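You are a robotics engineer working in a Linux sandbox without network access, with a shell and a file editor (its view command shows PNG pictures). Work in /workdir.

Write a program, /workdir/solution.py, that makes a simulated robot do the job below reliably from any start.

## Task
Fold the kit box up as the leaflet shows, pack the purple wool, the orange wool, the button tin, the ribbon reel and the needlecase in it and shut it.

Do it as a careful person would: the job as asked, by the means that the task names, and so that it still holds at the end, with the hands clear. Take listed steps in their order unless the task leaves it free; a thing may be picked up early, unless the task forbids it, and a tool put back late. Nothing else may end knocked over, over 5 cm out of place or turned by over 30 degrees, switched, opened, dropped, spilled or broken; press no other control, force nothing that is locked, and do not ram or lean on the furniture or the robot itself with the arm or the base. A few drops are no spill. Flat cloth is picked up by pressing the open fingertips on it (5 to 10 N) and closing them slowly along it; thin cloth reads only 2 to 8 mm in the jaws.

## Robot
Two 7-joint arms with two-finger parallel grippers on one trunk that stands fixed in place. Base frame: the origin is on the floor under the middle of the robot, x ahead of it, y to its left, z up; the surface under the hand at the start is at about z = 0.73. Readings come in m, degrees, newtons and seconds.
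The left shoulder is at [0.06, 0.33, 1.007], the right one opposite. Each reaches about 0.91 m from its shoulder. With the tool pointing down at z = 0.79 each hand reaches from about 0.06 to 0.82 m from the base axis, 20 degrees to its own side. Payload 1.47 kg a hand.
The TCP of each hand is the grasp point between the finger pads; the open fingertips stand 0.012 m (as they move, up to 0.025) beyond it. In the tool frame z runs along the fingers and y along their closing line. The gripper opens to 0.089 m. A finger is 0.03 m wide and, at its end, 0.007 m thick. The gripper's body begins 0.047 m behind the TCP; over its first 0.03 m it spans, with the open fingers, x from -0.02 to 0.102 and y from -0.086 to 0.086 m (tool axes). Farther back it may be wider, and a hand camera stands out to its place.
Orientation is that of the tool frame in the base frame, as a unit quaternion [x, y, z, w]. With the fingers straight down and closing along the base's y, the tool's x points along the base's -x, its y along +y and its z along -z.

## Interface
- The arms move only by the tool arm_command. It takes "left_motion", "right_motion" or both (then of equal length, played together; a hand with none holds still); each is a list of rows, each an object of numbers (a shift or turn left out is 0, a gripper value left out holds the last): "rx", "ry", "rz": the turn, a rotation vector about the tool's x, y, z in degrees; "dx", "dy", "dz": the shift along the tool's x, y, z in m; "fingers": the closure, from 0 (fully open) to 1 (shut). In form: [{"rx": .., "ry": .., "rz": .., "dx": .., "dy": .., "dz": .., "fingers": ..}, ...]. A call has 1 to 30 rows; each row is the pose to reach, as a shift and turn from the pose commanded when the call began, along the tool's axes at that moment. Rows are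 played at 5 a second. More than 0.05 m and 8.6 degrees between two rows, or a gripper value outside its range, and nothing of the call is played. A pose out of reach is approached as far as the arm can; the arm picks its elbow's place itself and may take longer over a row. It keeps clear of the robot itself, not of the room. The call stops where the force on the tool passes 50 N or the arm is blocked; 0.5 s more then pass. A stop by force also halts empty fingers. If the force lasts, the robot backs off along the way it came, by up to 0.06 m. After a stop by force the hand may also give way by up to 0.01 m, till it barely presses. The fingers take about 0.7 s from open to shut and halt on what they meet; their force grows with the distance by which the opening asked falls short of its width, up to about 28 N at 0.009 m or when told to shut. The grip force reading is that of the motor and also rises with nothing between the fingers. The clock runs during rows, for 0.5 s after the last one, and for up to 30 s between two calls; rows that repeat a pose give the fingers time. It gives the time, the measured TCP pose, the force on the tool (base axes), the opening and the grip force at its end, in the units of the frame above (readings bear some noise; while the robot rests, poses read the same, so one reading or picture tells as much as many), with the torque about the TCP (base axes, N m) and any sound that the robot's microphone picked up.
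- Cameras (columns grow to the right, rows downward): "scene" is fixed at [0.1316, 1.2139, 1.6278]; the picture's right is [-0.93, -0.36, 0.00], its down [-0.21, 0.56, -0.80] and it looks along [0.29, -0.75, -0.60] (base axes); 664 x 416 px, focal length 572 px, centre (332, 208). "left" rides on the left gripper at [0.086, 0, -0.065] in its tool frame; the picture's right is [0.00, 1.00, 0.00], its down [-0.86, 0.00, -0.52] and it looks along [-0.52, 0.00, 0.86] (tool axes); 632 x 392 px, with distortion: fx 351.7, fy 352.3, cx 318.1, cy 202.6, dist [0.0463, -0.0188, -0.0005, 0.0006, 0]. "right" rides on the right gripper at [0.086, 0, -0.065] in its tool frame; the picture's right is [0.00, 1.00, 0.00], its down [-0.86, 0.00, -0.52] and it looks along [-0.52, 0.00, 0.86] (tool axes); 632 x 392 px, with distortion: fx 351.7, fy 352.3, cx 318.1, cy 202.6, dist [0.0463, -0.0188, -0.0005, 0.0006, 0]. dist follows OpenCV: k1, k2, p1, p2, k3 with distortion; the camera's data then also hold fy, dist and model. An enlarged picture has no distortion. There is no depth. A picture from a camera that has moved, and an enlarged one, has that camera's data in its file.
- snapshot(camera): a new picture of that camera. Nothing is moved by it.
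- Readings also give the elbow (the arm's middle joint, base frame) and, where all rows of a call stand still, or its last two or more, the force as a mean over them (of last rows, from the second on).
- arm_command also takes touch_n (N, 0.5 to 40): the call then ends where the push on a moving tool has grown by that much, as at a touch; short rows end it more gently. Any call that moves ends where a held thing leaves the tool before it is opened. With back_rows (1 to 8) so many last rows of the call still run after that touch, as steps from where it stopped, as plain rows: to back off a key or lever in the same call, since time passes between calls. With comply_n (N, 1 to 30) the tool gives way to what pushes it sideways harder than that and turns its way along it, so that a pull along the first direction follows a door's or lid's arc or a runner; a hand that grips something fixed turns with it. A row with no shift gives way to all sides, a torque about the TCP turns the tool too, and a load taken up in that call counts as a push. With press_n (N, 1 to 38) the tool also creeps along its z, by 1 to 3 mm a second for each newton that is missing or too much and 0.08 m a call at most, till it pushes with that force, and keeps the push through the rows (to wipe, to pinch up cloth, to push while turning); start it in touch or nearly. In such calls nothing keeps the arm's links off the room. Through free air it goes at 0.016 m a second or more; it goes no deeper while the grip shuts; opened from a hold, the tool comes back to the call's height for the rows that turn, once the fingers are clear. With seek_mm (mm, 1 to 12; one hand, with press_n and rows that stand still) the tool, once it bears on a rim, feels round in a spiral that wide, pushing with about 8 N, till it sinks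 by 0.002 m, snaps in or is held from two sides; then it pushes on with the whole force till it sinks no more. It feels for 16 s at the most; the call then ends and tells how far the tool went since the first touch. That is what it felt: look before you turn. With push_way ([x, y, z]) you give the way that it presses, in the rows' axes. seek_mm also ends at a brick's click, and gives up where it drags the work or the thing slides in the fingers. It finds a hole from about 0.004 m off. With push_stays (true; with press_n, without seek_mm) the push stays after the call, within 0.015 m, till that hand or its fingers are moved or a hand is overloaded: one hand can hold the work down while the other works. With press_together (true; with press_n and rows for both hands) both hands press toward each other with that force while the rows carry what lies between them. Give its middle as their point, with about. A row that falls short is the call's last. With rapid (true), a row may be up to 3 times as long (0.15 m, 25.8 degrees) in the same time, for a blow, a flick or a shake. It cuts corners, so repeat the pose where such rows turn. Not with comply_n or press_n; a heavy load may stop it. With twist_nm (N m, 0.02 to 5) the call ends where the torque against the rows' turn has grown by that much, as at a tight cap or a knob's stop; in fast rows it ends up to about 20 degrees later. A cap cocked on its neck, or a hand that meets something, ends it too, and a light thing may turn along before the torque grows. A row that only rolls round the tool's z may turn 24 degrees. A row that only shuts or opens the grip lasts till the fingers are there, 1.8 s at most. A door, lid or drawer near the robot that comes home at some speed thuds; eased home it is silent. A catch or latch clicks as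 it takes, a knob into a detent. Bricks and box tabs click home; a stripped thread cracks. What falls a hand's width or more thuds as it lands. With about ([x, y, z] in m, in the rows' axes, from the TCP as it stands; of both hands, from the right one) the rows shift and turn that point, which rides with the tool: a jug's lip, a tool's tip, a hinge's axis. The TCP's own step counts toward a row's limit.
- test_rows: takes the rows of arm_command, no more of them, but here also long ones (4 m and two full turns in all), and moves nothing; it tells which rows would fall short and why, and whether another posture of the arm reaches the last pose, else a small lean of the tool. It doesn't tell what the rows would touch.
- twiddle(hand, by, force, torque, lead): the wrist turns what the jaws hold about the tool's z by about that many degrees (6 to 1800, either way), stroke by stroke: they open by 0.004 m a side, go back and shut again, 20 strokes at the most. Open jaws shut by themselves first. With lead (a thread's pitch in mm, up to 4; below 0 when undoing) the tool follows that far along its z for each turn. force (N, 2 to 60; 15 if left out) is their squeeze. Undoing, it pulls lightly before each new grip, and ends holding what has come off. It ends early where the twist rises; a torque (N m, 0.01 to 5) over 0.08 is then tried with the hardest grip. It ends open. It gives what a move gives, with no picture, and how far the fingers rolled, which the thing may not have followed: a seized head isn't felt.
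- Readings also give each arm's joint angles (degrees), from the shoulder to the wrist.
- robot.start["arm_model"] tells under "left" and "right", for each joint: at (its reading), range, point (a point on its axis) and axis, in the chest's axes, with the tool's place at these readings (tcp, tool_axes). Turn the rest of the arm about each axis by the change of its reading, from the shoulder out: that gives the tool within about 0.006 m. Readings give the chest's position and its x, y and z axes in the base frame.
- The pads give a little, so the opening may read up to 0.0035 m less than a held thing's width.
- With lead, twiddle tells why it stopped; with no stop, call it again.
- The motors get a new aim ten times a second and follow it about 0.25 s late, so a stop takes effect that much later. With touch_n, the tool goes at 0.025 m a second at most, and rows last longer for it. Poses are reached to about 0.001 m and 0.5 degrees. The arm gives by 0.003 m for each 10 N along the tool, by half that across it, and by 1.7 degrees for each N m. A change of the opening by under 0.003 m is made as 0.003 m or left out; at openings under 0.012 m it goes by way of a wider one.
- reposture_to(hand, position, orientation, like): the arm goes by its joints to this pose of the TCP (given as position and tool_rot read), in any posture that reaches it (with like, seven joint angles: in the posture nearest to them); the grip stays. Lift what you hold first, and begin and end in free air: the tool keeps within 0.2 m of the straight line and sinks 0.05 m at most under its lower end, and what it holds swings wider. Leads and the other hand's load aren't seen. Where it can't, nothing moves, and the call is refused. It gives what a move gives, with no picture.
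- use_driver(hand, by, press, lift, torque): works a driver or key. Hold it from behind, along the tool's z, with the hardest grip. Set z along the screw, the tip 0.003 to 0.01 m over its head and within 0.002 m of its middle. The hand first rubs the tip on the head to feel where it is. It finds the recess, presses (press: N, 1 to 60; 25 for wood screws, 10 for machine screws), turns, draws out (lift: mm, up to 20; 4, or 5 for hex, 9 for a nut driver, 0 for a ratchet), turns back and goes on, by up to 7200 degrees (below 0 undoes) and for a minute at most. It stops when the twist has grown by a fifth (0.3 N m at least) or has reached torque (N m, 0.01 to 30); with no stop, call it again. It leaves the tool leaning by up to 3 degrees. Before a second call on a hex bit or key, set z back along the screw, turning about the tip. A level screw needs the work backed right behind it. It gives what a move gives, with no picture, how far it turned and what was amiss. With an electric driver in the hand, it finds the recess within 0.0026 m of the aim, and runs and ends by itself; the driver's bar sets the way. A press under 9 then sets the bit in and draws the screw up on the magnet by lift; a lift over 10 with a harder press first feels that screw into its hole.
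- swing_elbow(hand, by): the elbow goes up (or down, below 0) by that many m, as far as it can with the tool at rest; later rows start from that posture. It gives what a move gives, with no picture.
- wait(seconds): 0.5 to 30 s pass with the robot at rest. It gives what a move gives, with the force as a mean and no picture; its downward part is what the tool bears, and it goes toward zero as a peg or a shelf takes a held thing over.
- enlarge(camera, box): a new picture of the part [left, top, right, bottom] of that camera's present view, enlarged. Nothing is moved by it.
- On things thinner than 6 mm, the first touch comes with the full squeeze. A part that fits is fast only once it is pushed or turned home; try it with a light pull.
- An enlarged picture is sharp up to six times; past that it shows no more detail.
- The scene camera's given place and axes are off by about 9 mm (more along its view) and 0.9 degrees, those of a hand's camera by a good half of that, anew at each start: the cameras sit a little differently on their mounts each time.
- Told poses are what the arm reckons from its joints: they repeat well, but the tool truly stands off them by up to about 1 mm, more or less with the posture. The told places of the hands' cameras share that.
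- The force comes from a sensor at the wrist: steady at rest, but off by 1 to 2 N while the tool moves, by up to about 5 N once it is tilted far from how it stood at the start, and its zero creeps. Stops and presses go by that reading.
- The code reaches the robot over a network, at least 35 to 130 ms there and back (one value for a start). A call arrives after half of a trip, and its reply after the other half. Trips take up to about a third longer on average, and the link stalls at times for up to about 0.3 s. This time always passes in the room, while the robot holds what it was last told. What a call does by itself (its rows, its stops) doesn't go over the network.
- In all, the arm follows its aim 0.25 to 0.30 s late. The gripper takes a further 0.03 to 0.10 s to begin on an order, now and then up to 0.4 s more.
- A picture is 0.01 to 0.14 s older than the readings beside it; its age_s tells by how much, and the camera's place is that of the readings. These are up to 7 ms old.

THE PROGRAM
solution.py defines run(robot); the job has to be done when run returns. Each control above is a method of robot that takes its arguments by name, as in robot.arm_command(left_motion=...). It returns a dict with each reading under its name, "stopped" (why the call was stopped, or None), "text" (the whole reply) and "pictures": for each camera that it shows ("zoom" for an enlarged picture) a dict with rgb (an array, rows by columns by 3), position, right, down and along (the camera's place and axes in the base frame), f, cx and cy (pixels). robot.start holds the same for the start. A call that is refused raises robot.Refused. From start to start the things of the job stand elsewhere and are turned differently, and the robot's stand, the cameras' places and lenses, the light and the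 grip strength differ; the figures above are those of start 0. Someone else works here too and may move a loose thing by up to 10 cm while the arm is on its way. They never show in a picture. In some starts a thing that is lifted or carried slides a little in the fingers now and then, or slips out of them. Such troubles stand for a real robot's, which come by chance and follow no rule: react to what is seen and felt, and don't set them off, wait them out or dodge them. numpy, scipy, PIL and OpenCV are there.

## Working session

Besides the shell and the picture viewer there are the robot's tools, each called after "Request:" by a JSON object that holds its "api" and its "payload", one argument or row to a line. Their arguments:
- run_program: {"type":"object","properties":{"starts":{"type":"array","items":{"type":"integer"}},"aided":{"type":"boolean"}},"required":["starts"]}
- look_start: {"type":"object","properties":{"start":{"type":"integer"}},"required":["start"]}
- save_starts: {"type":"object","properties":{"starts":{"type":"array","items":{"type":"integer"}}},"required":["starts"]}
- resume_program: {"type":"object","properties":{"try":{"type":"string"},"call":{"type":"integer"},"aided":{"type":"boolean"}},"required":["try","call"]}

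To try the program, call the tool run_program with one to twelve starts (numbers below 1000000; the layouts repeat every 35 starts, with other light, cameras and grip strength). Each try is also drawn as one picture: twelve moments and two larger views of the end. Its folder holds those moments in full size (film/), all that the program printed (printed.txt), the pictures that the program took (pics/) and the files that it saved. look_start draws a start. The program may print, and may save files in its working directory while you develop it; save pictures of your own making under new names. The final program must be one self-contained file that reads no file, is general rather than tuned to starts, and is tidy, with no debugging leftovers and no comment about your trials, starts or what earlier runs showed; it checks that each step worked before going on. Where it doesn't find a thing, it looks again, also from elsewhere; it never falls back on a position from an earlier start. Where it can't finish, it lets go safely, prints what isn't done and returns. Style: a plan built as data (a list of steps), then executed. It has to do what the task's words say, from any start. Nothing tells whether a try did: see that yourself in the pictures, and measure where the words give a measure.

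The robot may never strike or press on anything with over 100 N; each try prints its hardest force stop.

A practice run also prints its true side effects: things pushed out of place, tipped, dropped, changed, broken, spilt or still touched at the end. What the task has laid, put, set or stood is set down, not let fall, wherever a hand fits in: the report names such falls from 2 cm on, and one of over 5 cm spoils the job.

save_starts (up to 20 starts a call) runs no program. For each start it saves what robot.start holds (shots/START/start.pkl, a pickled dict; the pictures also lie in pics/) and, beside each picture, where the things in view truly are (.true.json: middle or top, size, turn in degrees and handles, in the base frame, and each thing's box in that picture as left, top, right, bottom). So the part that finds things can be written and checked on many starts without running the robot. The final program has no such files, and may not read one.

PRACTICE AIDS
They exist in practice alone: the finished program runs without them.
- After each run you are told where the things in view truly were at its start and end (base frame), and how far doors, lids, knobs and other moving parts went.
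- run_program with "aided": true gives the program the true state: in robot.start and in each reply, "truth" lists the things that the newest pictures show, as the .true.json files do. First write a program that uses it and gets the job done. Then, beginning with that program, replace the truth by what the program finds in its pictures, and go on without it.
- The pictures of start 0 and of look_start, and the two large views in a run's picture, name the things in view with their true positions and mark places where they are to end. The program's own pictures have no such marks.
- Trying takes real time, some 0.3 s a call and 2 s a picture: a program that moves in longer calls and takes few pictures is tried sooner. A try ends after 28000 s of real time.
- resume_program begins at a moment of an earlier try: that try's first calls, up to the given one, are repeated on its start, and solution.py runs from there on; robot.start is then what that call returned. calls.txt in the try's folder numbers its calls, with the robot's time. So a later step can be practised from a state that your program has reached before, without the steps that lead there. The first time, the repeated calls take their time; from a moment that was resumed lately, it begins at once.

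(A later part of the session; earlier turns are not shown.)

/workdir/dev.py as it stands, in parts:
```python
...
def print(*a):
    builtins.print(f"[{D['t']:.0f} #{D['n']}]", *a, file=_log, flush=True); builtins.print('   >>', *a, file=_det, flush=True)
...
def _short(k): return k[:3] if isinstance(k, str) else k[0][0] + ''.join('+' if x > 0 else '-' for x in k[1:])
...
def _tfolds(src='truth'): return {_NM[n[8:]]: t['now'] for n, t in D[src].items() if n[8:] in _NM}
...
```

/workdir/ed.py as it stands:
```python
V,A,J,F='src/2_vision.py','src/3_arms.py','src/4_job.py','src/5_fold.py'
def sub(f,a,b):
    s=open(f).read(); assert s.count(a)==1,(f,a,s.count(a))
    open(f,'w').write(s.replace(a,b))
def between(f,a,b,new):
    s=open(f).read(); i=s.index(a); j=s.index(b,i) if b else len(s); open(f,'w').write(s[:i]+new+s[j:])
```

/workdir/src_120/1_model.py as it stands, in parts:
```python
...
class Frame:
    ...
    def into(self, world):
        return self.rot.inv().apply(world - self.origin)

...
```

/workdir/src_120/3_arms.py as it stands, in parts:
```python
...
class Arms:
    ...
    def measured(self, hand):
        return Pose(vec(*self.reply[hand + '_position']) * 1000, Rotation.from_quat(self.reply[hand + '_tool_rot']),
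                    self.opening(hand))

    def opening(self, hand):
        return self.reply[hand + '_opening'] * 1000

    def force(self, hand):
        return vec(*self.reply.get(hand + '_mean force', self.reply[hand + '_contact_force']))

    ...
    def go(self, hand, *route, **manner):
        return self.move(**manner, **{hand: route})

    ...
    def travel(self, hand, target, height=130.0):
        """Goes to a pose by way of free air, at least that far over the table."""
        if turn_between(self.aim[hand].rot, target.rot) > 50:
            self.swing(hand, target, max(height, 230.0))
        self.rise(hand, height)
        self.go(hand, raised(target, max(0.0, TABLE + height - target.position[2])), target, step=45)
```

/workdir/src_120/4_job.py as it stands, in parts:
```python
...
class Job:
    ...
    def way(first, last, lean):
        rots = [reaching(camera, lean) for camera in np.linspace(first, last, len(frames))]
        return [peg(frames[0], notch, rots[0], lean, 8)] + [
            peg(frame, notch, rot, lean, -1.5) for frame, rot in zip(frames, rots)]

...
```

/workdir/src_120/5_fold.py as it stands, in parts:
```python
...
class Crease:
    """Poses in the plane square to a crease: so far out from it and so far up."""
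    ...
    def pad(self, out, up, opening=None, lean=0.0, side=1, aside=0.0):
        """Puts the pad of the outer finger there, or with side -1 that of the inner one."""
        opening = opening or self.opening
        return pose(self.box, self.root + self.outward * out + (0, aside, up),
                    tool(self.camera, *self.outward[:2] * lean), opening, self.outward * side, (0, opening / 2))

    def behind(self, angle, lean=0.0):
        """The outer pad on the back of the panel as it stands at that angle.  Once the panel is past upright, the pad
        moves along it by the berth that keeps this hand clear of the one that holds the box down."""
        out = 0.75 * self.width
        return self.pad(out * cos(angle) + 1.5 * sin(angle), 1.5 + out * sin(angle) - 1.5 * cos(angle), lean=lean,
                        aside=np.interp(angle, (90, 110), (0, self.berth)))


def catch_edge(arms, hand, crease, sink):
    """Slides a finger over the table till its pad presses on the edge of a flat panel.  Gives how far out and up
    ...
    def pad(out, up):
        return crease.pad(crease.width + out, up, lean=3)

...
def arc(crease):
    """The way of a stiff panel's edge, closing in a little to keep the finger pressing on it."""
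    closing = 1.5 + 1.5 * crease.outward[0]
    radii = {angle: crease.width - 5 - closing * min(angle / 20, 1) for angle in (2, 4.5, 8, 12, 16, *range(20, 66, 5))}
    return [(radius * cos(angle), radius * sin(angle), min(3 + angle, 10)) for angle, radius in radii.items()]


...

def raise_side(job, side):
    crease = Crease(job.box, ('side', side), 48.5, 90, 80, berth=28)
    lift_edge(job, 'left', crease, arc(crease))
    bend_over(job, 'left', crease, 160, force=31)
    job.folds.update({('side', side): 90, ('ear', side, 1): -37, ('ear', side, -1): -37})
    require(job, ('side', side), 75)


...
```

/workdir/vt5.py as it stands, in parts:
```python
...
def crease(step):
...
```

```bash
cd /workdir && cat build.py | head -40; cat > x.py <<'E'
def bend_over(job, hand, crease, angle, lean=0.0, force=None):
    arms = job.arms
    for a in np.linspace(90, angle, 9):
        arms.go(hand, crease.behind(a, lean), step=7)
        p = job.box.into(arms.measured(hand).position)
        print('  a', a, p.round(1), arms.opening(hand), job.box.rot.inv().apply(arms.force(hand)).round(1), {_short(k): v for k, v in _tfolds('cur').items() if v})
    raise SystemExit
E
python3 build.py "from=121_start17872:raise the right side" exp=x.py
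```

```text
"""build.py final | build.py [truebox] [truefolds] [until=..] [from=RUN:step]"""
import sys,glob,pickle,base64,py_compile
src=''.join(open(f).read() for f in sorted(glob.glob('/workdir/src/[1-9]*.py')))
A=sys.argv[1:]; kv=dict(a.split('=',1) for a in A if '=' in a)
if 'final' not in A:
    state=None
    if 'from' in kv:
        run,what,*alias=kv['from'].split(':'); d=glob.glob(f'/workdir/runs/{run}*'); assert len(d)==1,d
        s=[s for s in pickle.load(open(d[0]+'/states.pkl','rb')) if what in s['what']][0]
        if alias: s['what']=alias[0]
        state=base64.b64encode(pickle.dumps(s)).decode(); print('resume',d[0].split('/')[-1],'call',s['n'],s['what'])
    src+=open('/workdir/dev.py').read().replace('__file__','_logged.__code__.co_filename')+f"TRUE_BOX={'truebox' in A}; TRUE_FOLDS={'truefolds' in A}; UNTIL={kv.get('until')!r}\nSTATE={state!r}\n"
if 'exp' in kv: src+=open('/workdir/'+kv['exp']).read()
open('/workdir/solution.py','w').write(src); py_compile.compile('/workdir/solution.py',doraise=True)
resume 121_start17872 call 91 raise the right side
```

Request:
{"api": "resume_program", "payload": {
  "try": "121_start17872",
  "call": 91,
  "aided": true
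}}

```text
start 17872: the program ran to its end; ended at 180 s after 21 calls; force stops 0; side effects: kit box is still touched; kit box right side is still touched; picture: runs/122_start17872/film.png
truly, at the start (base frame, m): kit box middle [0.61, 0.131, 0.731], turned -2.0 degrees; purple wool middle [0.822, -0.216, 0.739], turned 102.0 degrees; kit box inside top [0.61, 0.133, 0.733], turned -2.0 degrees; orange wool middle [0.523, -0.156, 0.739], turned -173.0 degrees; button tin middle [0.607, -0.154, 0.739], turned -57.0 degrees; ribbon reel middle [0.639, -0.255, 0.738], turned 100.0 degrees; needlecase middle [0.425, -0.055, 0.738], turned -155.0 degrees; kit box left side middle [0.489, 0.136, 0.731], turned to 0.0 degrees (shut 90.0, open 0.0); kit box left front ear middle [0.485, 0.033, 0.731], turned to -0.0 degrees (shut 90.0, open 0.0); kit box front wall middle [0.606, 0.03, 0.731], turned to -0.0 degrees (shut 90.0, open 0.0); kit box wall top middle [0.605, 0.002, 0.731], turned to -0.0 degrees (shut 90.0, open 0.0); kit box inner wall middle [0.604, -0.026, 0.731], turned to -0.0 degrees (shut 90.0, open 0.0); kit box left back ear middle [0.493, 0.236, 0.731], turned to 0.0 degrees (shut 90.0, open 0.0); kit box back wall middle [0.614, 0.232, 0.731], turned to -0.0 degrees (shut 90.0, open 0.0); kit box right side middle [0.731, 0.126, 0.731], turned to 0.0 degrees (shut 90.0, open 0.0); kit box right front ear middle [0.727, 0.024, 0.731], turned to -0.0 degrees (shut 90.0, open 0.0)
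truly, at the end (base frame, m): kit box middle [0.49, 0.168, 0.731], turned -3.0 degrees; purple wool middle [0.822, -0.216, 0.739], turned 102.0 degrees; kit box inside top [0.49, 0.17, 0.733], turned -3.0 degrees; orange wool middle [0.523, -0.156, 0.739], turned -173.0 degrees; button tin middle [0.607, -0.154, 0.739], turned -57.0 degrees; needlecase middle [0.449, -0.11, 0.738], turned -162.0 degrees; kit box front wall middle [0.485, 0.067, 0.731], turned to 0.0 degrees (shut 90.0, open 0.0); kit box right side middle [0.567, 0.165, 0.747], turned to 142.0 degrees (shut 90.0, open 0.0); kit box wall top middle [0.484, 0.039, 0.732], turned to -0.0 degrees (shut 90.0, open 0.0); kit box back wall middle [0.495, 0.269, 0.731], turned to 0.1 degrees (shut 90.0, open 0.0); kit box right back ear middle [0.576, 0.264, 0.752], turned to -14.1 degrees (shut 90.0, open 0.0); kit box right front ear middle [0.567, 0.063, 0.752], turned to -14.1 degrees (shut 90.0, open 0.0); kit box inner wall middle [0.483, 0.012, 0.732], turned to -0.0 degrees (shut 90.0, open 0.0); kit box left front ear middle [0.364, 0.072, 0.732], turned to 0.0 degrees (shut 90.0, open 0.0); kit box left side middle [0.369, 0.174, 0.731], turned to 0.1 degrees (shut 90.0, open 0.0); kit box left back ear middle [0.374, 0.275, 0.732], turned to 0.1 degrees (shut 90.0, open 0.0)
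truly, parts that move: kit box left side turns from 90 (shut) to 0 (open) degrees: 0 at the start, 0 to 0.1 on the way, 0.1 at the end; kit box left front ear turns from 90 (shut) to 0 (open) degrees: -0 at the start, -0 to -0 on the way, 0 at the end; kit box front wall turns from 90 (shut) to 0 (open) degrees: -0 at the start, -0 to -0 on the way, 0 at the end; kit box wall top turns from 90 (shut) to 0 (open) degrees: -0 at the start, -0 to -0 on the way, -0 at the end; kit box inner wall turns from 90 (shut) to 0 (open) degrees: -0 at the start, -0 to -0 on the way, -0 at the end; kit box left back ear turns from 90 (shut) to 0 (open) degrees: 0 at the start, 0 to 0.1 on the way, 0.1 at the end; kit box back wall turns from 90 (shut) to 0 (open) degrees: -0 at the start, -0.1 to 0.1 on the way, 0.1 at the end; kit box right side turns from 90 (shut) to 0 (open) degrees: 0 at the start, 0 to 142 on the way, 142 at the end
```

```bash
cd /workdir && cat runs/122*/log.txt | cut -c1-200
```

```text
[151 #91] == raise the right side (cpu 1)
[161 #98]   fit 491 168 -3.1 err(0.5 0.0 -0.1) 770/900
[161 #98]   fit 491 168 -3.1 err(0.5 0.0 -0.1) 770/900
[161 #98]   box 491 168 -3.1 True err(0.5 0.0 -0.1) 770/900 err(0.5 0.0 -0.1) 770/900
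[173 #104]   a 90.0 [61.   0.1 62.2] 82.4 [ 6.2  0.8 12.9] {'s+': 80.6, 'bac': 0.1, 's-': 0.1}
[174 #105]   a 98.75 [50.7 11.4 53.8] 80.4 [ 3.1 -1.6  1.2] {'s+': 98.3, 's-': 0.1}
[175 #106]   a 107.5 [44.4 22.5 52.8] 80.4 [ 3.7 -1.9  1.2] {'s+': 107.2, 's-': 0.1}
[176 #107]   a 116.25 [39.6 25.6 50.6] 80.4 [ 3.9 -2.1  1.8] {'s+': 115.0, 's-': 0.1}
[176 #108]   a 125.0 [35.6 26.4 48.7] 80.4 [ 3.7 -1.2  2. ] {'s+': 121.4, 's-': 0.1}
[177 #109]   a 133.75 [30.7 26.9 45.3] 80.4 [ 3.  -1.5  2.7] {'s+': 130.3, 's-': 0.1}
[178 #110]   a 142.5 [27.7 26.9 43.2] 80.8 [ 4.8 -1.   3.2] {'s+': 135.1, 'e++': -1.1, 'e+-': -1.1, 's-': 0.1}
[179 #111]   a 151.25 [25.8 26.8 41.1] 81.60000000000001 [ 3.4 -1.4  9.6] {'s+': 138.0, 'bac': 0.1, 'e++': -5.5, 'e+-': -5.6, 's-': 0.1}
[180 #112]   a 160.0 [24.3 26.6 38.4] 82.0 [ 4.2 -1.4 11.7] {'s+': 141.8, 'bac': 0.1, 'e++': -13.7, 'e+-': -13.7, 's-': 0.1}
[180 #112] end s-=0 e--=0 fro=0 top=-0 inn=-0 e-+=0 bac=0 s+=142 e+-=-14 w-=0 lid=0 fla=0 w+=0 e++=-14
```

```bash
cd /workdir && python3 - <<'E'
from ed import *
sub(F,"""def raise_side(job, side):
    crease = Crease(job.box, ('side', side), 48.5, 90, 80, berth=28)
    lift_edge(job, 'left', crease, arc(crease))
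""","""def raise_side(job, side):
    \"\"\"The first lift sets the crease; the finger then leaves the panel's edge and takes it from underneath.\"\"\"
    crease = Crease(job.box, ('side', side), 48.5, 90, 80, berth=28)
    round_the_edge = [(0, 42, 3), (22, 58, 3), (56, 34, 3), (56, 10, 3)]
    lift_edge(job, 'left', crease, arc(crease) + round_the_edge + arc(crease)[3:])
""")
E
cat > x.py <<'E'
_le = lift_edge
def lift_edge(job, hand, crease, way):
    n = len(arc(crease))
    job.arms.travel(hand, crease.pad(crease.width + 7, 7, lean=3))
    catches = (catch_edge(job.arms, hand, crease, sink) for sink in (0.5, 1.2, 2.0))
    felt, level = next(filter(None, catches), (0, 3))
    for part in (way[:n + 1], way[n + 1:n + 4], way[n + 4:n + 7], way[n + 7:]):
        job.arms.go(hand, *(crease.pad(out + felt, up + level, lean=lean) for out, up, lean in part), step=10)
        print('  a', job.box.rot.inv().apply(job.arms.force(hand)).round(1), {_short(k): v for k, v in _tfolds('cur').items() if abs(v) > 1})
    job.arms.go(hand, crease.behind(90), step=7)
    print('  b', job.box.rot.inv().apply(job.arms.force(hand)).round(1), {_short(k): v for k, v in _tfolds('cur').items() if abs(v) > 1})
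E
python3 build.py "from=121_start17872:raise the right side" exp=x.py "until=turn in the right front"
```

```text
resume 121_start17872 call 91 raise the right side
```

Request:
{"api": "resume_program", "payload": {
  "try": "121_start17872",
  "call": 91,
  "aided": true
}}

```text
start 17872: the program ran to its end; ended at 235 s after 41 calls; force stops 0; side effects: kit box is still touched; picture: runs/123_start17872/film.png
truly, at the start (base frame, m): kit box middle [0.61, 0.131, 0.731], turned -2.0 degrees; purple wool middle [0.822, -0.216, 0.739], turned 102.0 degrees; kit box inside top [0.61, 0.133, 0.733], turned -2.0 degrees; orange wool middle [0.523, -0.156, 0.739], turned -173.0 degrees; button tin middle [0.607, -0.154, 0.739], turned -57.0 degrees; ribbon reel middle [0.639, -0.255, 0.738], turned 100.0 degrees; needlecase middle [0.425, -0.055, 0.738], turned -155.0 degrees; kit box left side middle [0.489, 0.136, 0.731], turned to 0.0 degrees (shut 90.0, open 0.0); kit box left front ear middle [0.485, 0.033, 0.731], turned to -0.0 degrees (shut 90.0, open 0.0); kit box front wall middle [0.606, 0.03, 0.731], turned to -0.0 degrees (shut 90.0, open 0.0); kit box wall top middle [0.605, 0.002, 0.731], turned to -0.0 degrees (shut 90.0, open 0.0); kit box inner wall middle [0.604, -0.026, 0.731], turned to -0.0 degrees (shut 90.0, open 0.0); kit box left back ear middle [0.493, 0.236, 0.731], turned to 0.0 degrees (shut 90.0, open 0.0); kit box back wall middle [0.614, 0.232, 0.731], turned to -0.0 degrees (shut 90.0, open 0.0); kit box right side middle [0.731, 0.126, 0.731], turned to 0.0 degrees (shut 90.0, open 0.0); kit box right front ear middle [0.727, 0.024, 0.731], turned to -0.0 degrees (shut 90.0, open 0.0)
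truly, at the end (base frame, m): kit box middle [0.492, 0.168, 0.731], turned -3.0 degrees; purple wool middle [0.822, -0.216, 0.739], turned 102.0 degrees; kit box inside top [0.492, 0.17, 0.733], turned -3.0 degrees; orange wool middle [0.523, -0.156, 0.739], turned -173.0 degrees; button tin middle [0.607, -0.154, 0.739], turned -57.0 degrees; needlecase middle [0.449, -0.11, 0.738], turned -162.0 degrees; kit box front wall middle [0.486, 0.067, 0.732], turned to 0.1 degrees (shut 90.0, open 0.0); kit box wall top middle [0.485, 0.039, 0.732], turned to -0.0 degrees (shut 90.0, open 0.0); kit box right side middle [0.587, 0.163, 0.756], turned to 92.8 degrees (shut 90.0, open 0.0); kit box left side middle [0.397, 0.174, 0.756], turned to 93.6 degrees (shut 90.0, open 0.0); kit box inner wall middle [0.483, 0.012, 0.732], turned to -0.0 degrees (shut 90.0, open 0.0); kit box right front ear middle [0.602, 0.068, 0.757], turned to -42.8 degrees (shut 90.0, open 0.0); kit box left front ear middle [0.372, 0.08, 0.757], turned to -43.1 degrees (shut 90.0, open 0.0); kit box back wall middle [0.498, 0.27, 0.732], turned to 0.1 degrees (shut 90.0, open 0.0); kit box right back ear middle [0.611, 0.255, 0.757], turned to -42.9 degrees (shut 90.0, open 0.0); kit box left back ear middle [0.384, 0.268, 0.757], turned to -43.1 degrees (shut 90.0, open 0.0)
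truly, parts that move: kit box left side turns from 90 (shut) to 0 (open) degrees: 0 at the start, 0 to 161.6 on the way, 93.6 at the end; kit box left front ear turns from 90 (shut) to 0 (open) degrees: -0 at the start, -78.9 to -0 on the way, -43.1 at the end; kit box front wall turns from 90 (shut) to 0 (open) degrees: -0 at the start, -0 to 0.1 on the way, 0.1 at the end; kit box wall top turns from 90 (shut) to 0 (open) degrees: -0 at the start, -0 to -0 on the way, -0 at the end; kit box inner wall turns from 90 (shut) to 0 (open) degrees: -0 at the start, -0 to -0 on the way, -0 at the end; kit box left back ear turns from 90 (shut) to 0 (open) degrees: 0 at the start, -78.9 to 0.1 on the way, -43.1 at the end; kit box back wall turns from 90 (shut) to 0 (open) degrees: -0 at the start, -0 to 0.2 on the way, 0.1 at the end; kit box right side turns from 90 (shut) to 0 (open) degrees: 0 at the start, 0 to 161.4 on the way, 92.8 at the end
```

```bash
cd /workdir && grep -v -E '  (fit|box)' runs/123*/log.txt | cut -c1-200
```

```text
[151 #91] == raise the right side (cpu 1)
[172 #103]   a [4.5 0.7 9.9] {'s+': 84.5}
[175 #104]   a [0.3 0.3 0.3] {'s+': 40.6}
[176 #105]   a [0.6 0.2 0.3] {'s+': 40.6}
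[179 #106]   a [ 1.9  0.1 -1.2] {'s+': 69.0}
[180 #107]   b [ 4.   0.6 -0.7] {'s+': 90.2}
[196 #115]   fold ('side', 1) 93.0 true 92.9
[196 #115] == raise the left side (cpu 2)
[212 #122]   a [-1.1 -0.1 -1.9] {'s-': 87.3, 's+': 92.9, 'e+-': -42.9}
[215 #123]   a [0.7 0.2 0.3] {'s-': 45.6, 's+': 92.9, 'e+-': -42.9}
[216 #124]   a [0.8 0.6 0.2] {'s-': 45.6, 's+': 92.9, 'e+-': -42.9}
[219 #125]   a [-0.6  0.9  0.2] {'s-': 68.2, 's+': 92.9, 'e+-': -42.9}
[220 #126]   b [-2.1  0.4  1.1] {'s-': 90.0, 's+': 92.9, 'e+-': -42.9}
[235 #132]   fold ('side', -1) 93.0 true 93.6
[235 #132] end s-=94 e--=-43 fro=0 top=-0 inn=-0 e-+=-43 bac=0 s+=93 e+-=-43 w-=0 lid=0 fla=0 w+=0 e++=-43
```

```bash
cd /workdir && python3 build.py final && awk 'length>120' solution.py | wc -l; python3 -c "
L=[3,4,5,6,7,8,9,10,11,12,13,14]
print([22000+350*i+ (l-(22000+350*i))%35 for i,l in enumerate(L)])"
```

```text
0
[22018, 22369, 22720, 23071, 23422, 23773, 24124, 24475, 24826, 25177, 25528, 25879]
```

Request:
{"api": "run_program", "payload": {
  "starts": [22018,22369,22720,23071,23422,23773,24124,24475,24826,25177,25528,25879]
}}

```text
start 22018: the program ran to its end; ended at 880 s after 463 calls; force stops 0; side effects: none; picture: runs/124_start22018/film.png
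truly, at the start (base frame, m): kit box middle [0.485, 0.256, 0.731], turned 55.0 degrees; purple wool middle [0.551, -0.111, 0.739], turned -124.0 degrees; kit box inside top [0.484, 0.257, 0.733], turned 55.0 degrees; orange wool middle [0.579, 0.026, 0.739], turned -35.0 degrees; button tin middle [0.413, 0.03, 0.739], turned 120.0 degrees; ribbon reel middle [0.762, -0.016, 0.738], turned -66.0 degrees; needlecase middle [0.491, 0.007, 0.738], turned -92.0 degrees; kit box back wall middle [0.402, 0.314, 0.731], turned to -0.0 degrees (shut 90.0, open 0.0); kit box left back ear middle [0.333, 0.215, 0.731], turned to 0.0 degrees (shut 90.0, open 0.0); kit box lid middle [0.324, 0.369, 0.731], turned to 0.0 degrees (shut 90.0, open 0.0); kit box left lid wing middle [0.258, 0.28, 0.731], turned to 0.0 degrees (shut 90.0, open 0.0); kit box left front ear middle [0.5, 0.098, 0.731], turned to -0.0 degrees (shut 90.0, open 0.0); kit box left side middle [0.416, 0.157, 0.731], turned to 0.0 degrees (shut 90.0, open 0.0); kit box right back ear middle [0.472, 0.413, 0.731], turned to 0.0 degrees (shut 90.0, open 0.0); kit box right lid wing middle [0.385, 0.462, 0.731], turned to 0.0 degrees (shut 90.0, open 0.0); kit box lid flap middle [0.249, 0.422, 0.731], turned to 0.0 degrees (shut 90.0, open 0.0)
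truly, at the end (base frame, m): kit box middle [0.473, 0.171, 0.731], turned -1.0 degrees; purple wool middle [0.424, 0.145, 0.742], turned 89.0 degrees; kit box inside top [0.473, 0.173, 0.733], turned -1.0 degrees; orange wool middle [0.482, 0.142, 0.742], turned -91.0 degrees; button tin middle [0.498, 0.209, 0.742], turned -18.0 degrees; kit box left back ear middle [0.405, 0.246, 0.756], turned to 89.5 degrees (shut 90.0, open 0.0); kit box back wall middle [0.474, 0.249, 0.756], turned to 87.5 degrees (shut 90.0, open 0.0); kit box lid middle [0.473, 0.178, 0.779], turned to 93.4 degrees (shut 90.0, open 0.0); kit box left lid wing middle [0.381, 0.177, 0.761], turned to 89.4 degrees (shut 90.0, open 0.0); kit box right back ear middle [0.543, 0.243, 0.756], turned to 89.4 degrees (shut 90.0, open 0.0); kit box left side middle [0.377, 0.173, 0.756], turned to 90.3 degrees (shut 90.0, open 0.0); kit box wall top middle [0.472, 0.097, 0.781], turned to 89.6 degrees (shut 90.0, open 0.0); kit box front wall middle [0.472, 0.094, 0.756], turned to 89.4 degrees (shut 90.0, open 0.0); kit box left front ear middle [0.405, 0.099, 0.756], turned to 89.6 degrees (shut 90.0, open 0.0); kit box right lid wing middle [0.565, 0.174, 0.761], turned to 89.4 degrees (shut 90.0, open 0.0); kit box inner wall middle [0.472, 0.101, 0.756], turned to 89.6 degrees (shut 90.0, open 0.0)
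truly, parts that move: kit box back wall turns from 90 (shut) to 0 (open) degrees: -0 at the start, -0 to 90.5 on the way, 87.5 at the end; kit box left back ear turns from 90 (shut) to 0 (open) degrees: 0 at the start, -78.9 to 152.7 on the way, 89.5 at the end; kit box lid turns from 90 (shut) to 0 (open) degrees: 0 at the start, -2.1 to 93.4 on the way, 93.4 at the end; kit box left lid wing turns from 90 (shut) to 0 (open) degrees: 0 at the start, 0 to 172 on the way, 89.4 at the end; kit box left front ear turns from 90 (shut) to 0 (open) degrees: -0 at the start, -78.9 to 153 on the way, 89.6 at the end; kit box left side turns from 90 (shut) to 0 (open) degrees: 0 at the start, 0 to 161.6 on the way, 90.3 at the end; kit box right back ear turns from 90 (shut) to 0 (open) degrees: 0 at the start, -78.9 to 148.2 on the way, 89.4 at the end; kit box right lid wing turns from 90 (shut) to 0 (open) degrees: 0 at the start, 0 to 172 on the way, 89.4 at the end
The box is folded, packed and shut.

start 22369: the program ran to its end; ended at 853 s after 442 calls; force stops 0; side effects: none; picture: runs/124_start22369/film.png
truly, at the start (base frame, m): kit box middle [0.577, 0.223, 0.731], turned 38.0 degrees; purple wool middle [0.558, -0.035, 0.739], turned -91.0 degrees; kit box inside top [0.576, 0.225, 0.733], turned 38.0 degrees; orange wool middle [0.488, -0.12, 0.739], turned -26.0 degrees; button tin middle [0.88, -0.087, 0.739], turned 133.0 degrees; ribbon reel middle [0.68, -0.058, 0.738], turned 2.0 degrees; needlecase middle [0.735, -0.203, 0.738], turned -22.0 degrees; kit box left side middle [0.482, 0.148, 0.731], turned to 0.0 degrees (shut 90.0, open 0.0); kit box left back ear middle [0.42, 0.228, 0.731], turned to 0.0 degrees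 (shut 90.0, open 0.0); kit box left front ear middle [0.545, 0.068, 0.731], turned to -0.0 degrees (shut 90.0, open 0.0); kit box back wall middle [0.514, 0.303, 0.731], turned to -0.0 degrees (shut 90.0, open 0.0); kit box left lid wing middle [0.366, 0.313, 0.731], turned to 0.0 degrees (shut 90.0, open 0.0); kit box front wall middle [0.639, 0.143, 0.731], turned to -0.0 degrees (shut 90.0, open 0.0); kit box lid middle [0.455, 0.378, 0.731], turned to 0.0 degrees (shut 90.0, open 0.0); kit box wall top middle [0.657, 0.122, 0.731], turned to -0.0 degrees (shut 90.0, open 0.0); kit box inner wall middle [0.674, 0.1, 0.731], turned to -0.0 degrees (shut 90.0, open 0.0)
truly, at the end (base frame, m): kit box middle [0.475, 0.159, 0.731], turned -4.0 degrees; purple wool middle [0.424, 0.135, 0.742], turned -94.0 degrees; kit box inside top [0.476, 0.161, 0.733], turned -4.0 degrees; button tin middle [0.5, 0.197, 0.742], turned 39.0 degrees; ribbon reel middle [0.435, 0.199, 0.741], turned -115.0 degrees; kit box left back ear middle [0.411, 0.237, 0.756], turned to 89.4 degrees (shut 90.0, open 0.0); kit box back wall middle [0.481, 0.237, 0.756], turned to 87.5 degrees (shut 90.0, open 0.0); kit box left lid wing middle [0.384, 0.17, 0.76], turned to 89.9 degrees (shut 90.0, open 0.0); kit box lid middle [0.476, 0.166, 0.779], turned to 93.5 degrees (shut 90.0, open 0.0); kit box left side middle [0.379, 0.166, 0.756], turned to 90.0 degrees (shut 90.0, open 0.0); kit box right back ear middle [0.549, 0.228, 0.756], turned to 89.5 degrees (shut 90.0, open 0.0); kit box wall top middle [0.471, 0.086, 0.781], turned to 87.7 degrees (shut 90.0, open 0.0); kit box front wall middle [0.47, 0.082, 0.756], turned to 89.4 degrees (shut 90.0, open 0.0); kit box left front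 ear middle [0.403, 0.09, 0.756], turned to 89.6 degrees (shut 90.0, open 0.0); kit box inner wall middle [0.471, 0.09, 0.757], turned to 91.5 degrees (shut 90.0, open 0.0); kit box lid flap middle [0.471, 0.094, 0.758], turned to 86.2 degrees (shut 90.0, open 0.0)
truly, parts that move: kit box left side turns from 90 (shut) to 0 (open) degrees: 0 at the start, 0 to 161.8 on the way, 90 at the end; kit box left back ear turns from 90 (shut) to 0 (open) degrees: 0 at the start, -78.9 to 150.9 on the way, 89.4 at the end; kit box left front ear turns from 90 (shut) to 0 (open) degrees: -0 at the start, -78.8 to 151.7 on the way, 89.6 at the end; kit box back wall turns from 90 (shut) to 0 (open) degrees: -0 at the start, -0 to 90.5 on the way, 87.5 at the end; kit box left lid wing turns from 90 (shut) to 0 (open) degrees: 0 at the start, 0 to 172 on the way, 89.9 at the end; kit box front wall turns from 90 (shut) to 0 (open) degrees: -0 at the start, -0 to 90.6 on the way, 89.4 at the end; kit box lid turns from 90 (shut) to 0 (open) degrees: 0 at the start, -3.7 to 93.5 on the way, 93.5 at the end; kit box wall top turns from 90 (shut) to 0 (open) degrees: -0 at the start, -0 to 98.7 on the way, 87.7 at the end
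The box is folded, packed and shut.

start 22720: the program ran to its end; ended at 845 s after 463 calls; force stops 0; side effects: none; picture: runs/124_start22720/film.png
truly, at the start (base frame, m): kit box middle [0.647, 0.176, 0.731], turned 84.0 degrees; purple wool middle [0.592, -0.057, 0.739], turned -30.0 degrees; kit box inside top [0.646, 0.176, 0.733], turned 84.0 degrees; orange wool middle [0.469, -0.071, 0.739], turned 73.0 degrees; button tin middle [0.693, -0.101, 0.739], turned 118.0 degrees; ribbon reel middle [0.814, -0.19, 0.738], turned 137.0 degrees; needlecase middle [0.701, -0.182, 0.738], turned -144.0 degrees; kit box lid middle [0.451, 0.196, 0.731], turned to 0.0 degrees (shut 90.0, open 0.0); kit box left lid wing middle [0.437, 0.086, 0.731], turned to 0.0 degrees (shut 90.0, open 0.0); kit box lid flap middle [0.36, 0.205, 0.731], turned to 0.0 degrees (shut 90.0, open 0.0); kit box back wall middle [0.547, 0.186, 0.731], turned to -0.0 degrees (shut 90.0, open 0.0); kit box left back ear middle [0.535, 0.066, 0.731], turned to 0.0 degrees (shut 90.0, open 0.0); kit box right lid wing middle [0.459, 0.306, 0.731], turned to 0.0 degrees (shut 90.0, open 0.0); kit box right back ear middle [0.559, 0.306, 0.731], turned to 0.0 degrees (shut 90.0, open 0.0); kit box left side middle [0.635, 0.055, 0.731], turned to 0.0 degrees (shut 90.0, open 0.0); kit box left front ear middle [0.737, 0.045, 0.731], turned to -0.0 degrees (shut 90.0, open 0.0)
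truly, at the end (base frame, m): kit box middle [0.469, 0.158, 0.731], turned -3.0 degrees; purple wool middle [0.424, 0.133, 0.742], turned -94.0 degrees; kit box inside top [0.47, 0.16, 0.733], turned -3.0 degrees; orange wool middle [0.475, 0.129, 0.742], turned -93.0 degrees; button tin middle [0.498, 0.196, 0.742], turned 4.0 degrees; kit box left back ear middle [0.405, 0.235, 0.756], turned to 89.4 degrees (shut 90.0, open 0.0); kit box back wall middle [0.474, 0.235, 0.756], turned to 87.4 degrees (shut 90.0, open 0.0); kit box left lid wing middle [0.378, 0.167, 0.762], turned to 89.4 degrees (shut 90.0, open 0.0); kit box lid middle [0.47, 0.165, 0.78], turned to 92.6 degrees (shut 90.0, open 0.0); kit box right back ear middle [0.543, 0.227, 0.756], turned to 89.4 degrees (shut 90.0, open 0.0); kit box left side middle [0.373, 0.164, 0.756], turned to 89.9 degrees (shut 90.0, open 0.0); kit box wall top middle [0.465, 0.084, 0.781], turned to 89.4 degrees (shut 90.0, open 0.0); kit box front wall middle [0.465, 0.081, 0.756], turned to 89.4 degrees (shut 90.0, open 0.0); kit box left front ear middle [0.398, 0.089, 0.756], turned to 89.6 degrees (shut 90.0, open 0.0); kit box inner wall middle [0.465, 0.088, 0.756], turned to 89.8 degrees (shut 90.0, open 0.0); kit box lid flap middle [0.466, 0.093, 0.76], turned to 87.0 degrees (shut 90.0, open 0.0)
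truly, parts that move: kit box lid turns from 90 (shut) to 0 (open) degrees: 0 at the start, -2.4 to 92.6 on the way, 92.6 at the end; kit box left lid wing turns from 90 (shut) to 0 (open) degrees: 0 at the start, 0 to 172 on the way, 89.4 at the end; kit box lid flap turns from 90 (shut) to 0 (open) degrees: 0 at the start, -1.1 to 115 on the way, 87 at the end; kit box back wall turns from 90 (shut) to 0 (open) degrees: -0 at the start, -0.1 to 90.5 on the way, 87.4 at the end; kit box left back ear turns from 90 (shut) to 0 (open) degrees: 0 at the start, -78.9 to 151.8 on the way, 89.4 at the end; kit box right lid wing turns from 90 (shut) to 0 (open) degrees: 0 at the start, 0 to 172 on the way, 89.9 at the end; kit box right back ear turns from 90 (shut) to 0 (open) degrees: 0 at the start, -78.8 to 152.8 on the way, 89.4 at the end; kit box left side turns from 90 (shut) to 0 (open) degrees: 0 at the start, -0.1 to 161.7 on the way, 89.9 at the end
The box is folded, packed and shut.

start 23071: the program ran to its end; ended at 901 s after 469 calls; force stops 0; side effects: none; picture: runs/124_start23071/film.png
truly, at the start (base frame, m): kit box middle [0.567, 0.165, 0.731], turned 125.0 degrees; purple wool middle [0.823, -0.2, 0.739], turned -36.0 degrees; kit box inside top [0.566, 0.164, 0.733], turned 125.0 degrees; orange wool middle [0.566, -0.246, 0.739], turned 44.0 degrees; button tin middle [0.562, -0.085, 0.739], turned -52.0 degrees; ribbon reel middle [0.705, -0.165, 0.738], turned 30.0 degrees; needlecase middle [0.717, -0.055, 0.738], turned -47.0 degrees; kit box back wall middle [0.485, 0.106, 0.731], turned to -0.0 degrees (shut 90.0, open 0.0); kit box lid middle [0.406, 0.051, 0.731], turned to 0.0 degrees (shut 90.0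, open 0.0); kit box right back ear middle [0.415, 0.205, 0.731], turned to 0.0 degrees (shut 90.0, open 0.0); kit box right lid wing middle [0.34, 0.139, 0.731], turned to 0.0 degrees (shut 90.0, open 0.0); kit box right side middle [0.497, 0.264, 0.731], turned to 0.0 degrees (shut 90.0, open 0.0); kit box left back ear middle [0.555, 0.008, 0.731], turned to 0.0 degrees (shut 90.0, open 0.0); kit box left lid wing middle [0.468, -0.041, 0.731], turned to 0.0 degrees (shut 90.0, open 0.0); kit box lid flap middle [0.332, -0.002, 0.731], turned to 0.0 degrees (shut 90.0, open 0.0); kit box left side middle [0.637, 0.066, 0.731], turned to 0.0 degrees (shut 90.0, open 0.0)
truly, at the end (base frame, m): kit box middle [0.467, 0.168, 0.731], turned -2.0 degrees; kit box inside top [0.467, 0.169, 0.733], turned -2.0 degrees; kit box left back ear middle [0.401, 0.244, 0.756], turned to 89.4 degrees (shut 90.0, open 0.0); kit box back wall middle [0.47, 0.245, 0.756], turned to 87.4 degrees (shut 90.0, open 0.0); kit box lid middle [0.467, 0.175, 0.78], turned to 93.1 degrees (shut 90.0, open 0.0); kit box left lid wing middle [0.375, 0.176, 0.761], turned to 89.6 degrees (shut 90.0, open 0.0); kit box right back ear middle [0.538, 0.238, 0.756], turned to 89.4 degrees (shut 90.0, open 0.0); kit box left side middle [0.37, 0.172, 0.756], turned to 90.2 degrees (shut 90.0, open 0.0); kit box wall top middle [0.464, 0.094, 0.78], turned to 90.6 degrees (shut 90.0, open 0.0); kit box front wall middle [0.464, 0.091, 0.756], turned to 89.4 degrees (shut 90.0, open 0.0); kit box left front ear middle [0.397, 0.097, 0.756], turned to 89.6 degrees (shut 90.0, open 0.0); kit box inner wall middle [0.464, 0.098, 0.756], turned to 88.6 degrees (shut 90.0, open 0.0); kit box lid flap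 middle [0.464, 0.103, 0.759], turned to 86.6 degrees (shut 90.0, open 0.0); kit box right lid wing middle [0.559, 0.168, 0.761], turned to 90.0 degrees (shut 90.0, open 0.0); kit box right front ear middle [0.531, 0.092, 0.756], turned to 89.6 degrees (shut 90.0, open 0.0); kit box right side middle [0.563, 0.164, 0.756], turned to 90.3 degrees (shut 90.0, open 0.0)
truly, parts that move: kit box back wall turns from 90 (shut) to 0 (open) degrees: -0 at the start, -0.1 to 90.5 on the way, 87.4 at the end; kit box lid turns from 90 (shut) to 0 (open) degrees: 0 at the start, -2.2 to 93.1 on the way, 93.1 at the end; kit box right back ear turns from 90 (shut) to 0 (open) degrees: 0 at the start, -78.9 to 152 on the way, 89.4 at the end; kit box right lid wing turns from 90 (shut) to 0 (open) degrees: 0 at the start, 0 to 172 on the way, 90 at the end; kit box right side turns from 90 (shut) to 0 (open) degrees: 0 at the start, -0.1 to 161.4 on the way, 90.3 at the end; kit box left back ear turns from 90 (shut) to 0 (open) degrees: 0 at the start, -78.9 to 152.5 on the way, 89.4 at the end; kit box left lid wing turns from 90 (shut) to 0 (open) degrees: 0 at the start, 0 to 172 on the way, 89.6 at the end; kit box lid flap turns from 90 (shut) to 0 (open) degrees: 0 at the start, -1.2 to 116 on the way, 86.6 at the end
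make room for folding: the button tin is not in the grip
The box is folded, packed and shut.

start 23422: the program ran to its end; ended at 844 s after 459 calls; force stops 0; side effects: none; picture: runs/124_start23422/film.png
truly, at the start (base frame, m): kit box middle [0.593, 0.212, 0.731], turned 26.0 degrees; purple wool middle [0.711, -0.198, 0.739], turned -137.0 degrees; kit box inside top [0.592, 0.213, 0.733], turned 26.0 degrees; orange wool middle [0.541, -0.157, 0.739], turned 48.0 degrees; button tin middle [0.804, -0.066, 0.739], turned 90.0 degrees; ribbon reel middle [0.672, -0.05, 0.738], turned 90.0 degrees; needlecase middle [0.798, 0.013, 0.738], turned 150.0 degrees; kit box left back ear middle [0.44, 0.25, 0.731], turned to 0.0 degrees (shut 90.0, open 0.0); kit box left side middle [0.483, 0.159, 0.731], turned to 0.0 degrees (shut 90.0, open 0.0); kit box left lid wing middle [0.406, 0.345, 0.731], turned to 0.0 degrees (shut 90.0, open 0.0); kit box left front ear middle [0.528, 0.067, 0.731], turned to -0.0 degrees (shut 90.0, open 0.0); kit box back wall middle [0.549, 0.303, 0.731], turned to -0.0 degrees (shut 90.0, open 0.0); kit box lid middle [0.507, 0.39, 0.731], turned to 0.0 degrees (shut 90.0, open 0.0); kit box front wall middle [0.636, 0.12, 0.731], turned to -0.0 degrees (shut 90.0, open 0.0); kit box wall top middle [0.648, 0.095, 0.731], turned to -0.0 degrees (shut 90.0, open 0.0); kit box inner wall middle [0.66, 0.07, 0.731], turned to -0.0 degrees (shut 90.0, open 0.0)
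truly, at the end (base frame, m): kit box middle [0.478, 0.168, 0.731], turned -3.0 degrees; kit box inside top [0.478, 0.17, 0.733], turned -3.0 degrees; button tin middle [0.504, 0.208, 0.742], turned -22.0 degrees; ribbon reel middle [0.438, 0.205, 0.741], turned -28.0 degrees; needlecase middle [0.534, 0.144, 0.741], turned 88.0 degrees; kit box left back ear middle [0.412, 0.245, 0.756], turned to 89.4 degrees (shut 90.0, open 0.0); kit box back wall middle [0.481, 0.246, 0.756], turned to 87.5 degrees (shut 90.0, open 0.0); kit box left lid wing middle [0.386, 0.176, 0.761], turned to 89.2 degrees (shut 90.0, open 0.0); kit box lid middle [0.478, 0.175, 0.78], turned to 93.2 degrees (shut 90.0, open 0.0); kit box left side middle [0.382, 0.172, 0.756], turned to 89.9 degrees (shut 90.0, open 0.0); kit box right back ear middle [0.55, 0.238, 0.756], turned to 89.4 degrees (shut 90.0, open 0.0); kit box wall top middle [0.475, 0.095, 0.781], turned to 90.1 degrees (shut 90.0, open 0.0); kit box front wall middle [0.475, 0.091, 0.756], turned to 89.4 degrees (shut 90.0, open 0.0); kit box left front ear middle [0.407, 0.098, 0.756], turned to 89.6 degrees (shut 90.0, open 0.0); kit box inner wall middle [0.475, 0.098, 0.756], turned to 89.1 degrees (shut 90.0, open 0.0); kit box lid flap middle [0.475, 0.103, 0.759], turned to 86.4 degrees (shut 90.0, open 0.0)
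truly, parts that move: kit box left back ear turns from 90 (shut) to 0 (open) degrees: 0 at the start, -78.9 to 150.9 on the way, 89.4 at the end; kit box left side turns from 90 (shut) to 0 (open) degrees: 0 at the start, 0 to 161.7 on the way, 89.9 at the end; kit box left lid wing turns from 90 (shut) to 0 (open) degrees: 0 at the start, 0 to 172 on the way, 89.2 at the end; kit box left front ear turns from 90 (shut) to 0 (open) degrees: -0 at the start, -78.8 to 154.1 on the way, 89.6 at the end; kit box back wall turns from 90 (shut) to 0 (open) degrees: -0 at the start, -0 to 90.5 on the way, 87.5 at the end; kit box lid turns from 90 (shut) to 0 (open) degrees: 0 at the start, -2.3 to 93.2 on the way, 93.2 at the end; kit box front wall turns from 90 (shut) to 0 (open) degrees: -0 at the start, -0 to 90.6 on the way, 89.4 at the end; kit box wall top turns from 90 (shut) to 0 (open) degrees: -0 at the start, -0 to 98.3 on the way, 90.1 at the end
The box is folded, packed and shut.

start 23773: the program ran to its end; ended at 853 s after 439 calls; force stops 0; side effects: none; picture: runs/124_start23773/film.png
truly, at the start (base frame, m): kit box middle [0.447, 0.132, 0.731], turned 24.0 degrees; purple wool middle [0.614, -0.101, 0.739], turned 137.0 degrees; kit box inside top [0.446, 0.134, 0.733], turned 24.0 degrees; orange wool middle [0.764, -0.165, 0.739], turned -13.0 degrees; button tin middle [0.55, -0.238, 0.739], turned 137.0 degrees; ribbon reel middle [0.687, -0.264, 0.738], turned 145.0 degrees; needlecase middle [0.83, -0.079, 0.738], turned 155.0 degrees; kit box back wall middle [0.406, 0.225, 0.731], turned to -0.0 degrees (shut 90.0, open 0.0); kit box front wall middle [0.488, 0.039, 0.731], turned to -0.0 degrees (shut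 90.0, open 0.0); kit box left side middle [0.336, 0.083, 0.731], turned to 0.0 degrees (shut 90.0, open 0.0); kit box right side middle [0.558, 0.181, 0.731], turned to 0.0 degrees (shut 90.0, open 0.0); kit box left back ear middle [0.296, 0.176, 0.731], turned to 0.0 degrees (shut 90.0, open 0.0); kit box right back ear middle [0.517, 0.273, 0.731], turned to 0.0 degrees (shut 90.0, open 0.0); kit box wall top middle [0.499, 0.014, 0.731], turned to -0.0 degrees (shut 90.0, open 0.0); kit box left front ear middle [0.377, -0.01, 0.731], turned to -0.0 degrees (shut 90.0, open 0.0); kit box right front ear middle [0.599, 0.087, 0.731], turned to -0.0 degrees (shut 90.0, open 0.0)
truly, at the end (base frame, m): kit box middle [0.464, 0.16, 0.731], turned -2.0 degrees; purple wool middle [0.415, 0.133, 0.742], turned 88.0 degrees; kit box inside top [0.464, 0.161, 0.733], turned -2.0 degrees; needlecase middle [0.519, 0.138, 0.741], turned 88.0 degrees; kit box left back ear middle [0.397, 0.235, 0.756], turned to 89.4 degrees (shut 90.0, open 0.0); kit box back wall middle [0.467, 0.237, 0.756], turned to 87.4 degrees (shut 90.0, open 0.0); kit box right back ear middle [0.535, 0.231, 0.756], turned to 89.4 degrees (shut 90.0, open 0.0); kit box lid middle [0.464, 0.167, 0.78], turned to 92.8 degrees (shut 90.0, open 0.0); kit box left lid wing middle [0.372, 0.166, 0.761], turned to 89.8 degrees (shut 90.0, open 0.0); kit box left side middle [0.368, 0.162, 0.756], turned to 89.9 degrees (shut 90.0, open 0.0); kit box wall top middle [0.462, 0.086, 0.781], turned to 88.6 degrees (shut 90.0, open 0.0); kit box front wall middle [0.462, 0.083, 0.756], turned to 89.4 degrees (shut 90.0, open 0.0); kit box left front ear middle [0.395, 0.088, 0.756], turned to 89.6 degrees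 (shut 90.0, open 0.0); kit box inner wall middle [0.462, 0.09, 0.757], turned to 90.6 degrees (shut 90.0, open 0.0); kit box lid flap middle [0.462, 0.094, 0.76], turned to 86.8 degrees (shut 90.0, open 0.0); kit box right front ear middle [0.529, 0.084, 0.756], turned to 89.6 degrees (shut 90.0, open 0.0)
truly, parts that move: kit box back wall turns from 90 (shut) to 0 (open) degrees: -0 at the start, -0 to 90.5 on the way, 87.4 at the end; kit box front wall turns from 90 (shut) to 0 (open) degrees: -0 at the start, -0 to 90.6 on the way, 89.4 at the end; kit box left side turns from 90 (shut) to 0 (open) degrees: 0 at the start, 0 to 161.7 on the way, 89.9 at the end; kit box right side turns from 90 (shut) to 0 (open) degrees: 0 at the start, 0 to 161.3 on the way, 89.9 at the end; kit box left back ear turns from 90 (shut) to 0 (open) degrees: 0 at the start, -78.8 to 150 on the way, 89.4 at the end; kit box right back ear turns from 90 (shut) to 0 (open) degrees: 0 at the start, -78.8 to 152.2 on the way, 89.4 at the end; kit box wall top turns from 90 (shut) to 0 (open) degrees: -0 at the start, -0.3 to 98.5 on the way, 88.6 at the end; kit box left front ear turns from 90 (shut) to 0 (open) degrees: -0 at the start, -78.9 to 151.8 on the way, 89.6 at the end
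The box is folded, packed and shut.

start 24124: the program ran to its end; ended at 894 s after 481 calls; force stops 0; side effects: none; picture: runs/124_start24124/film.png
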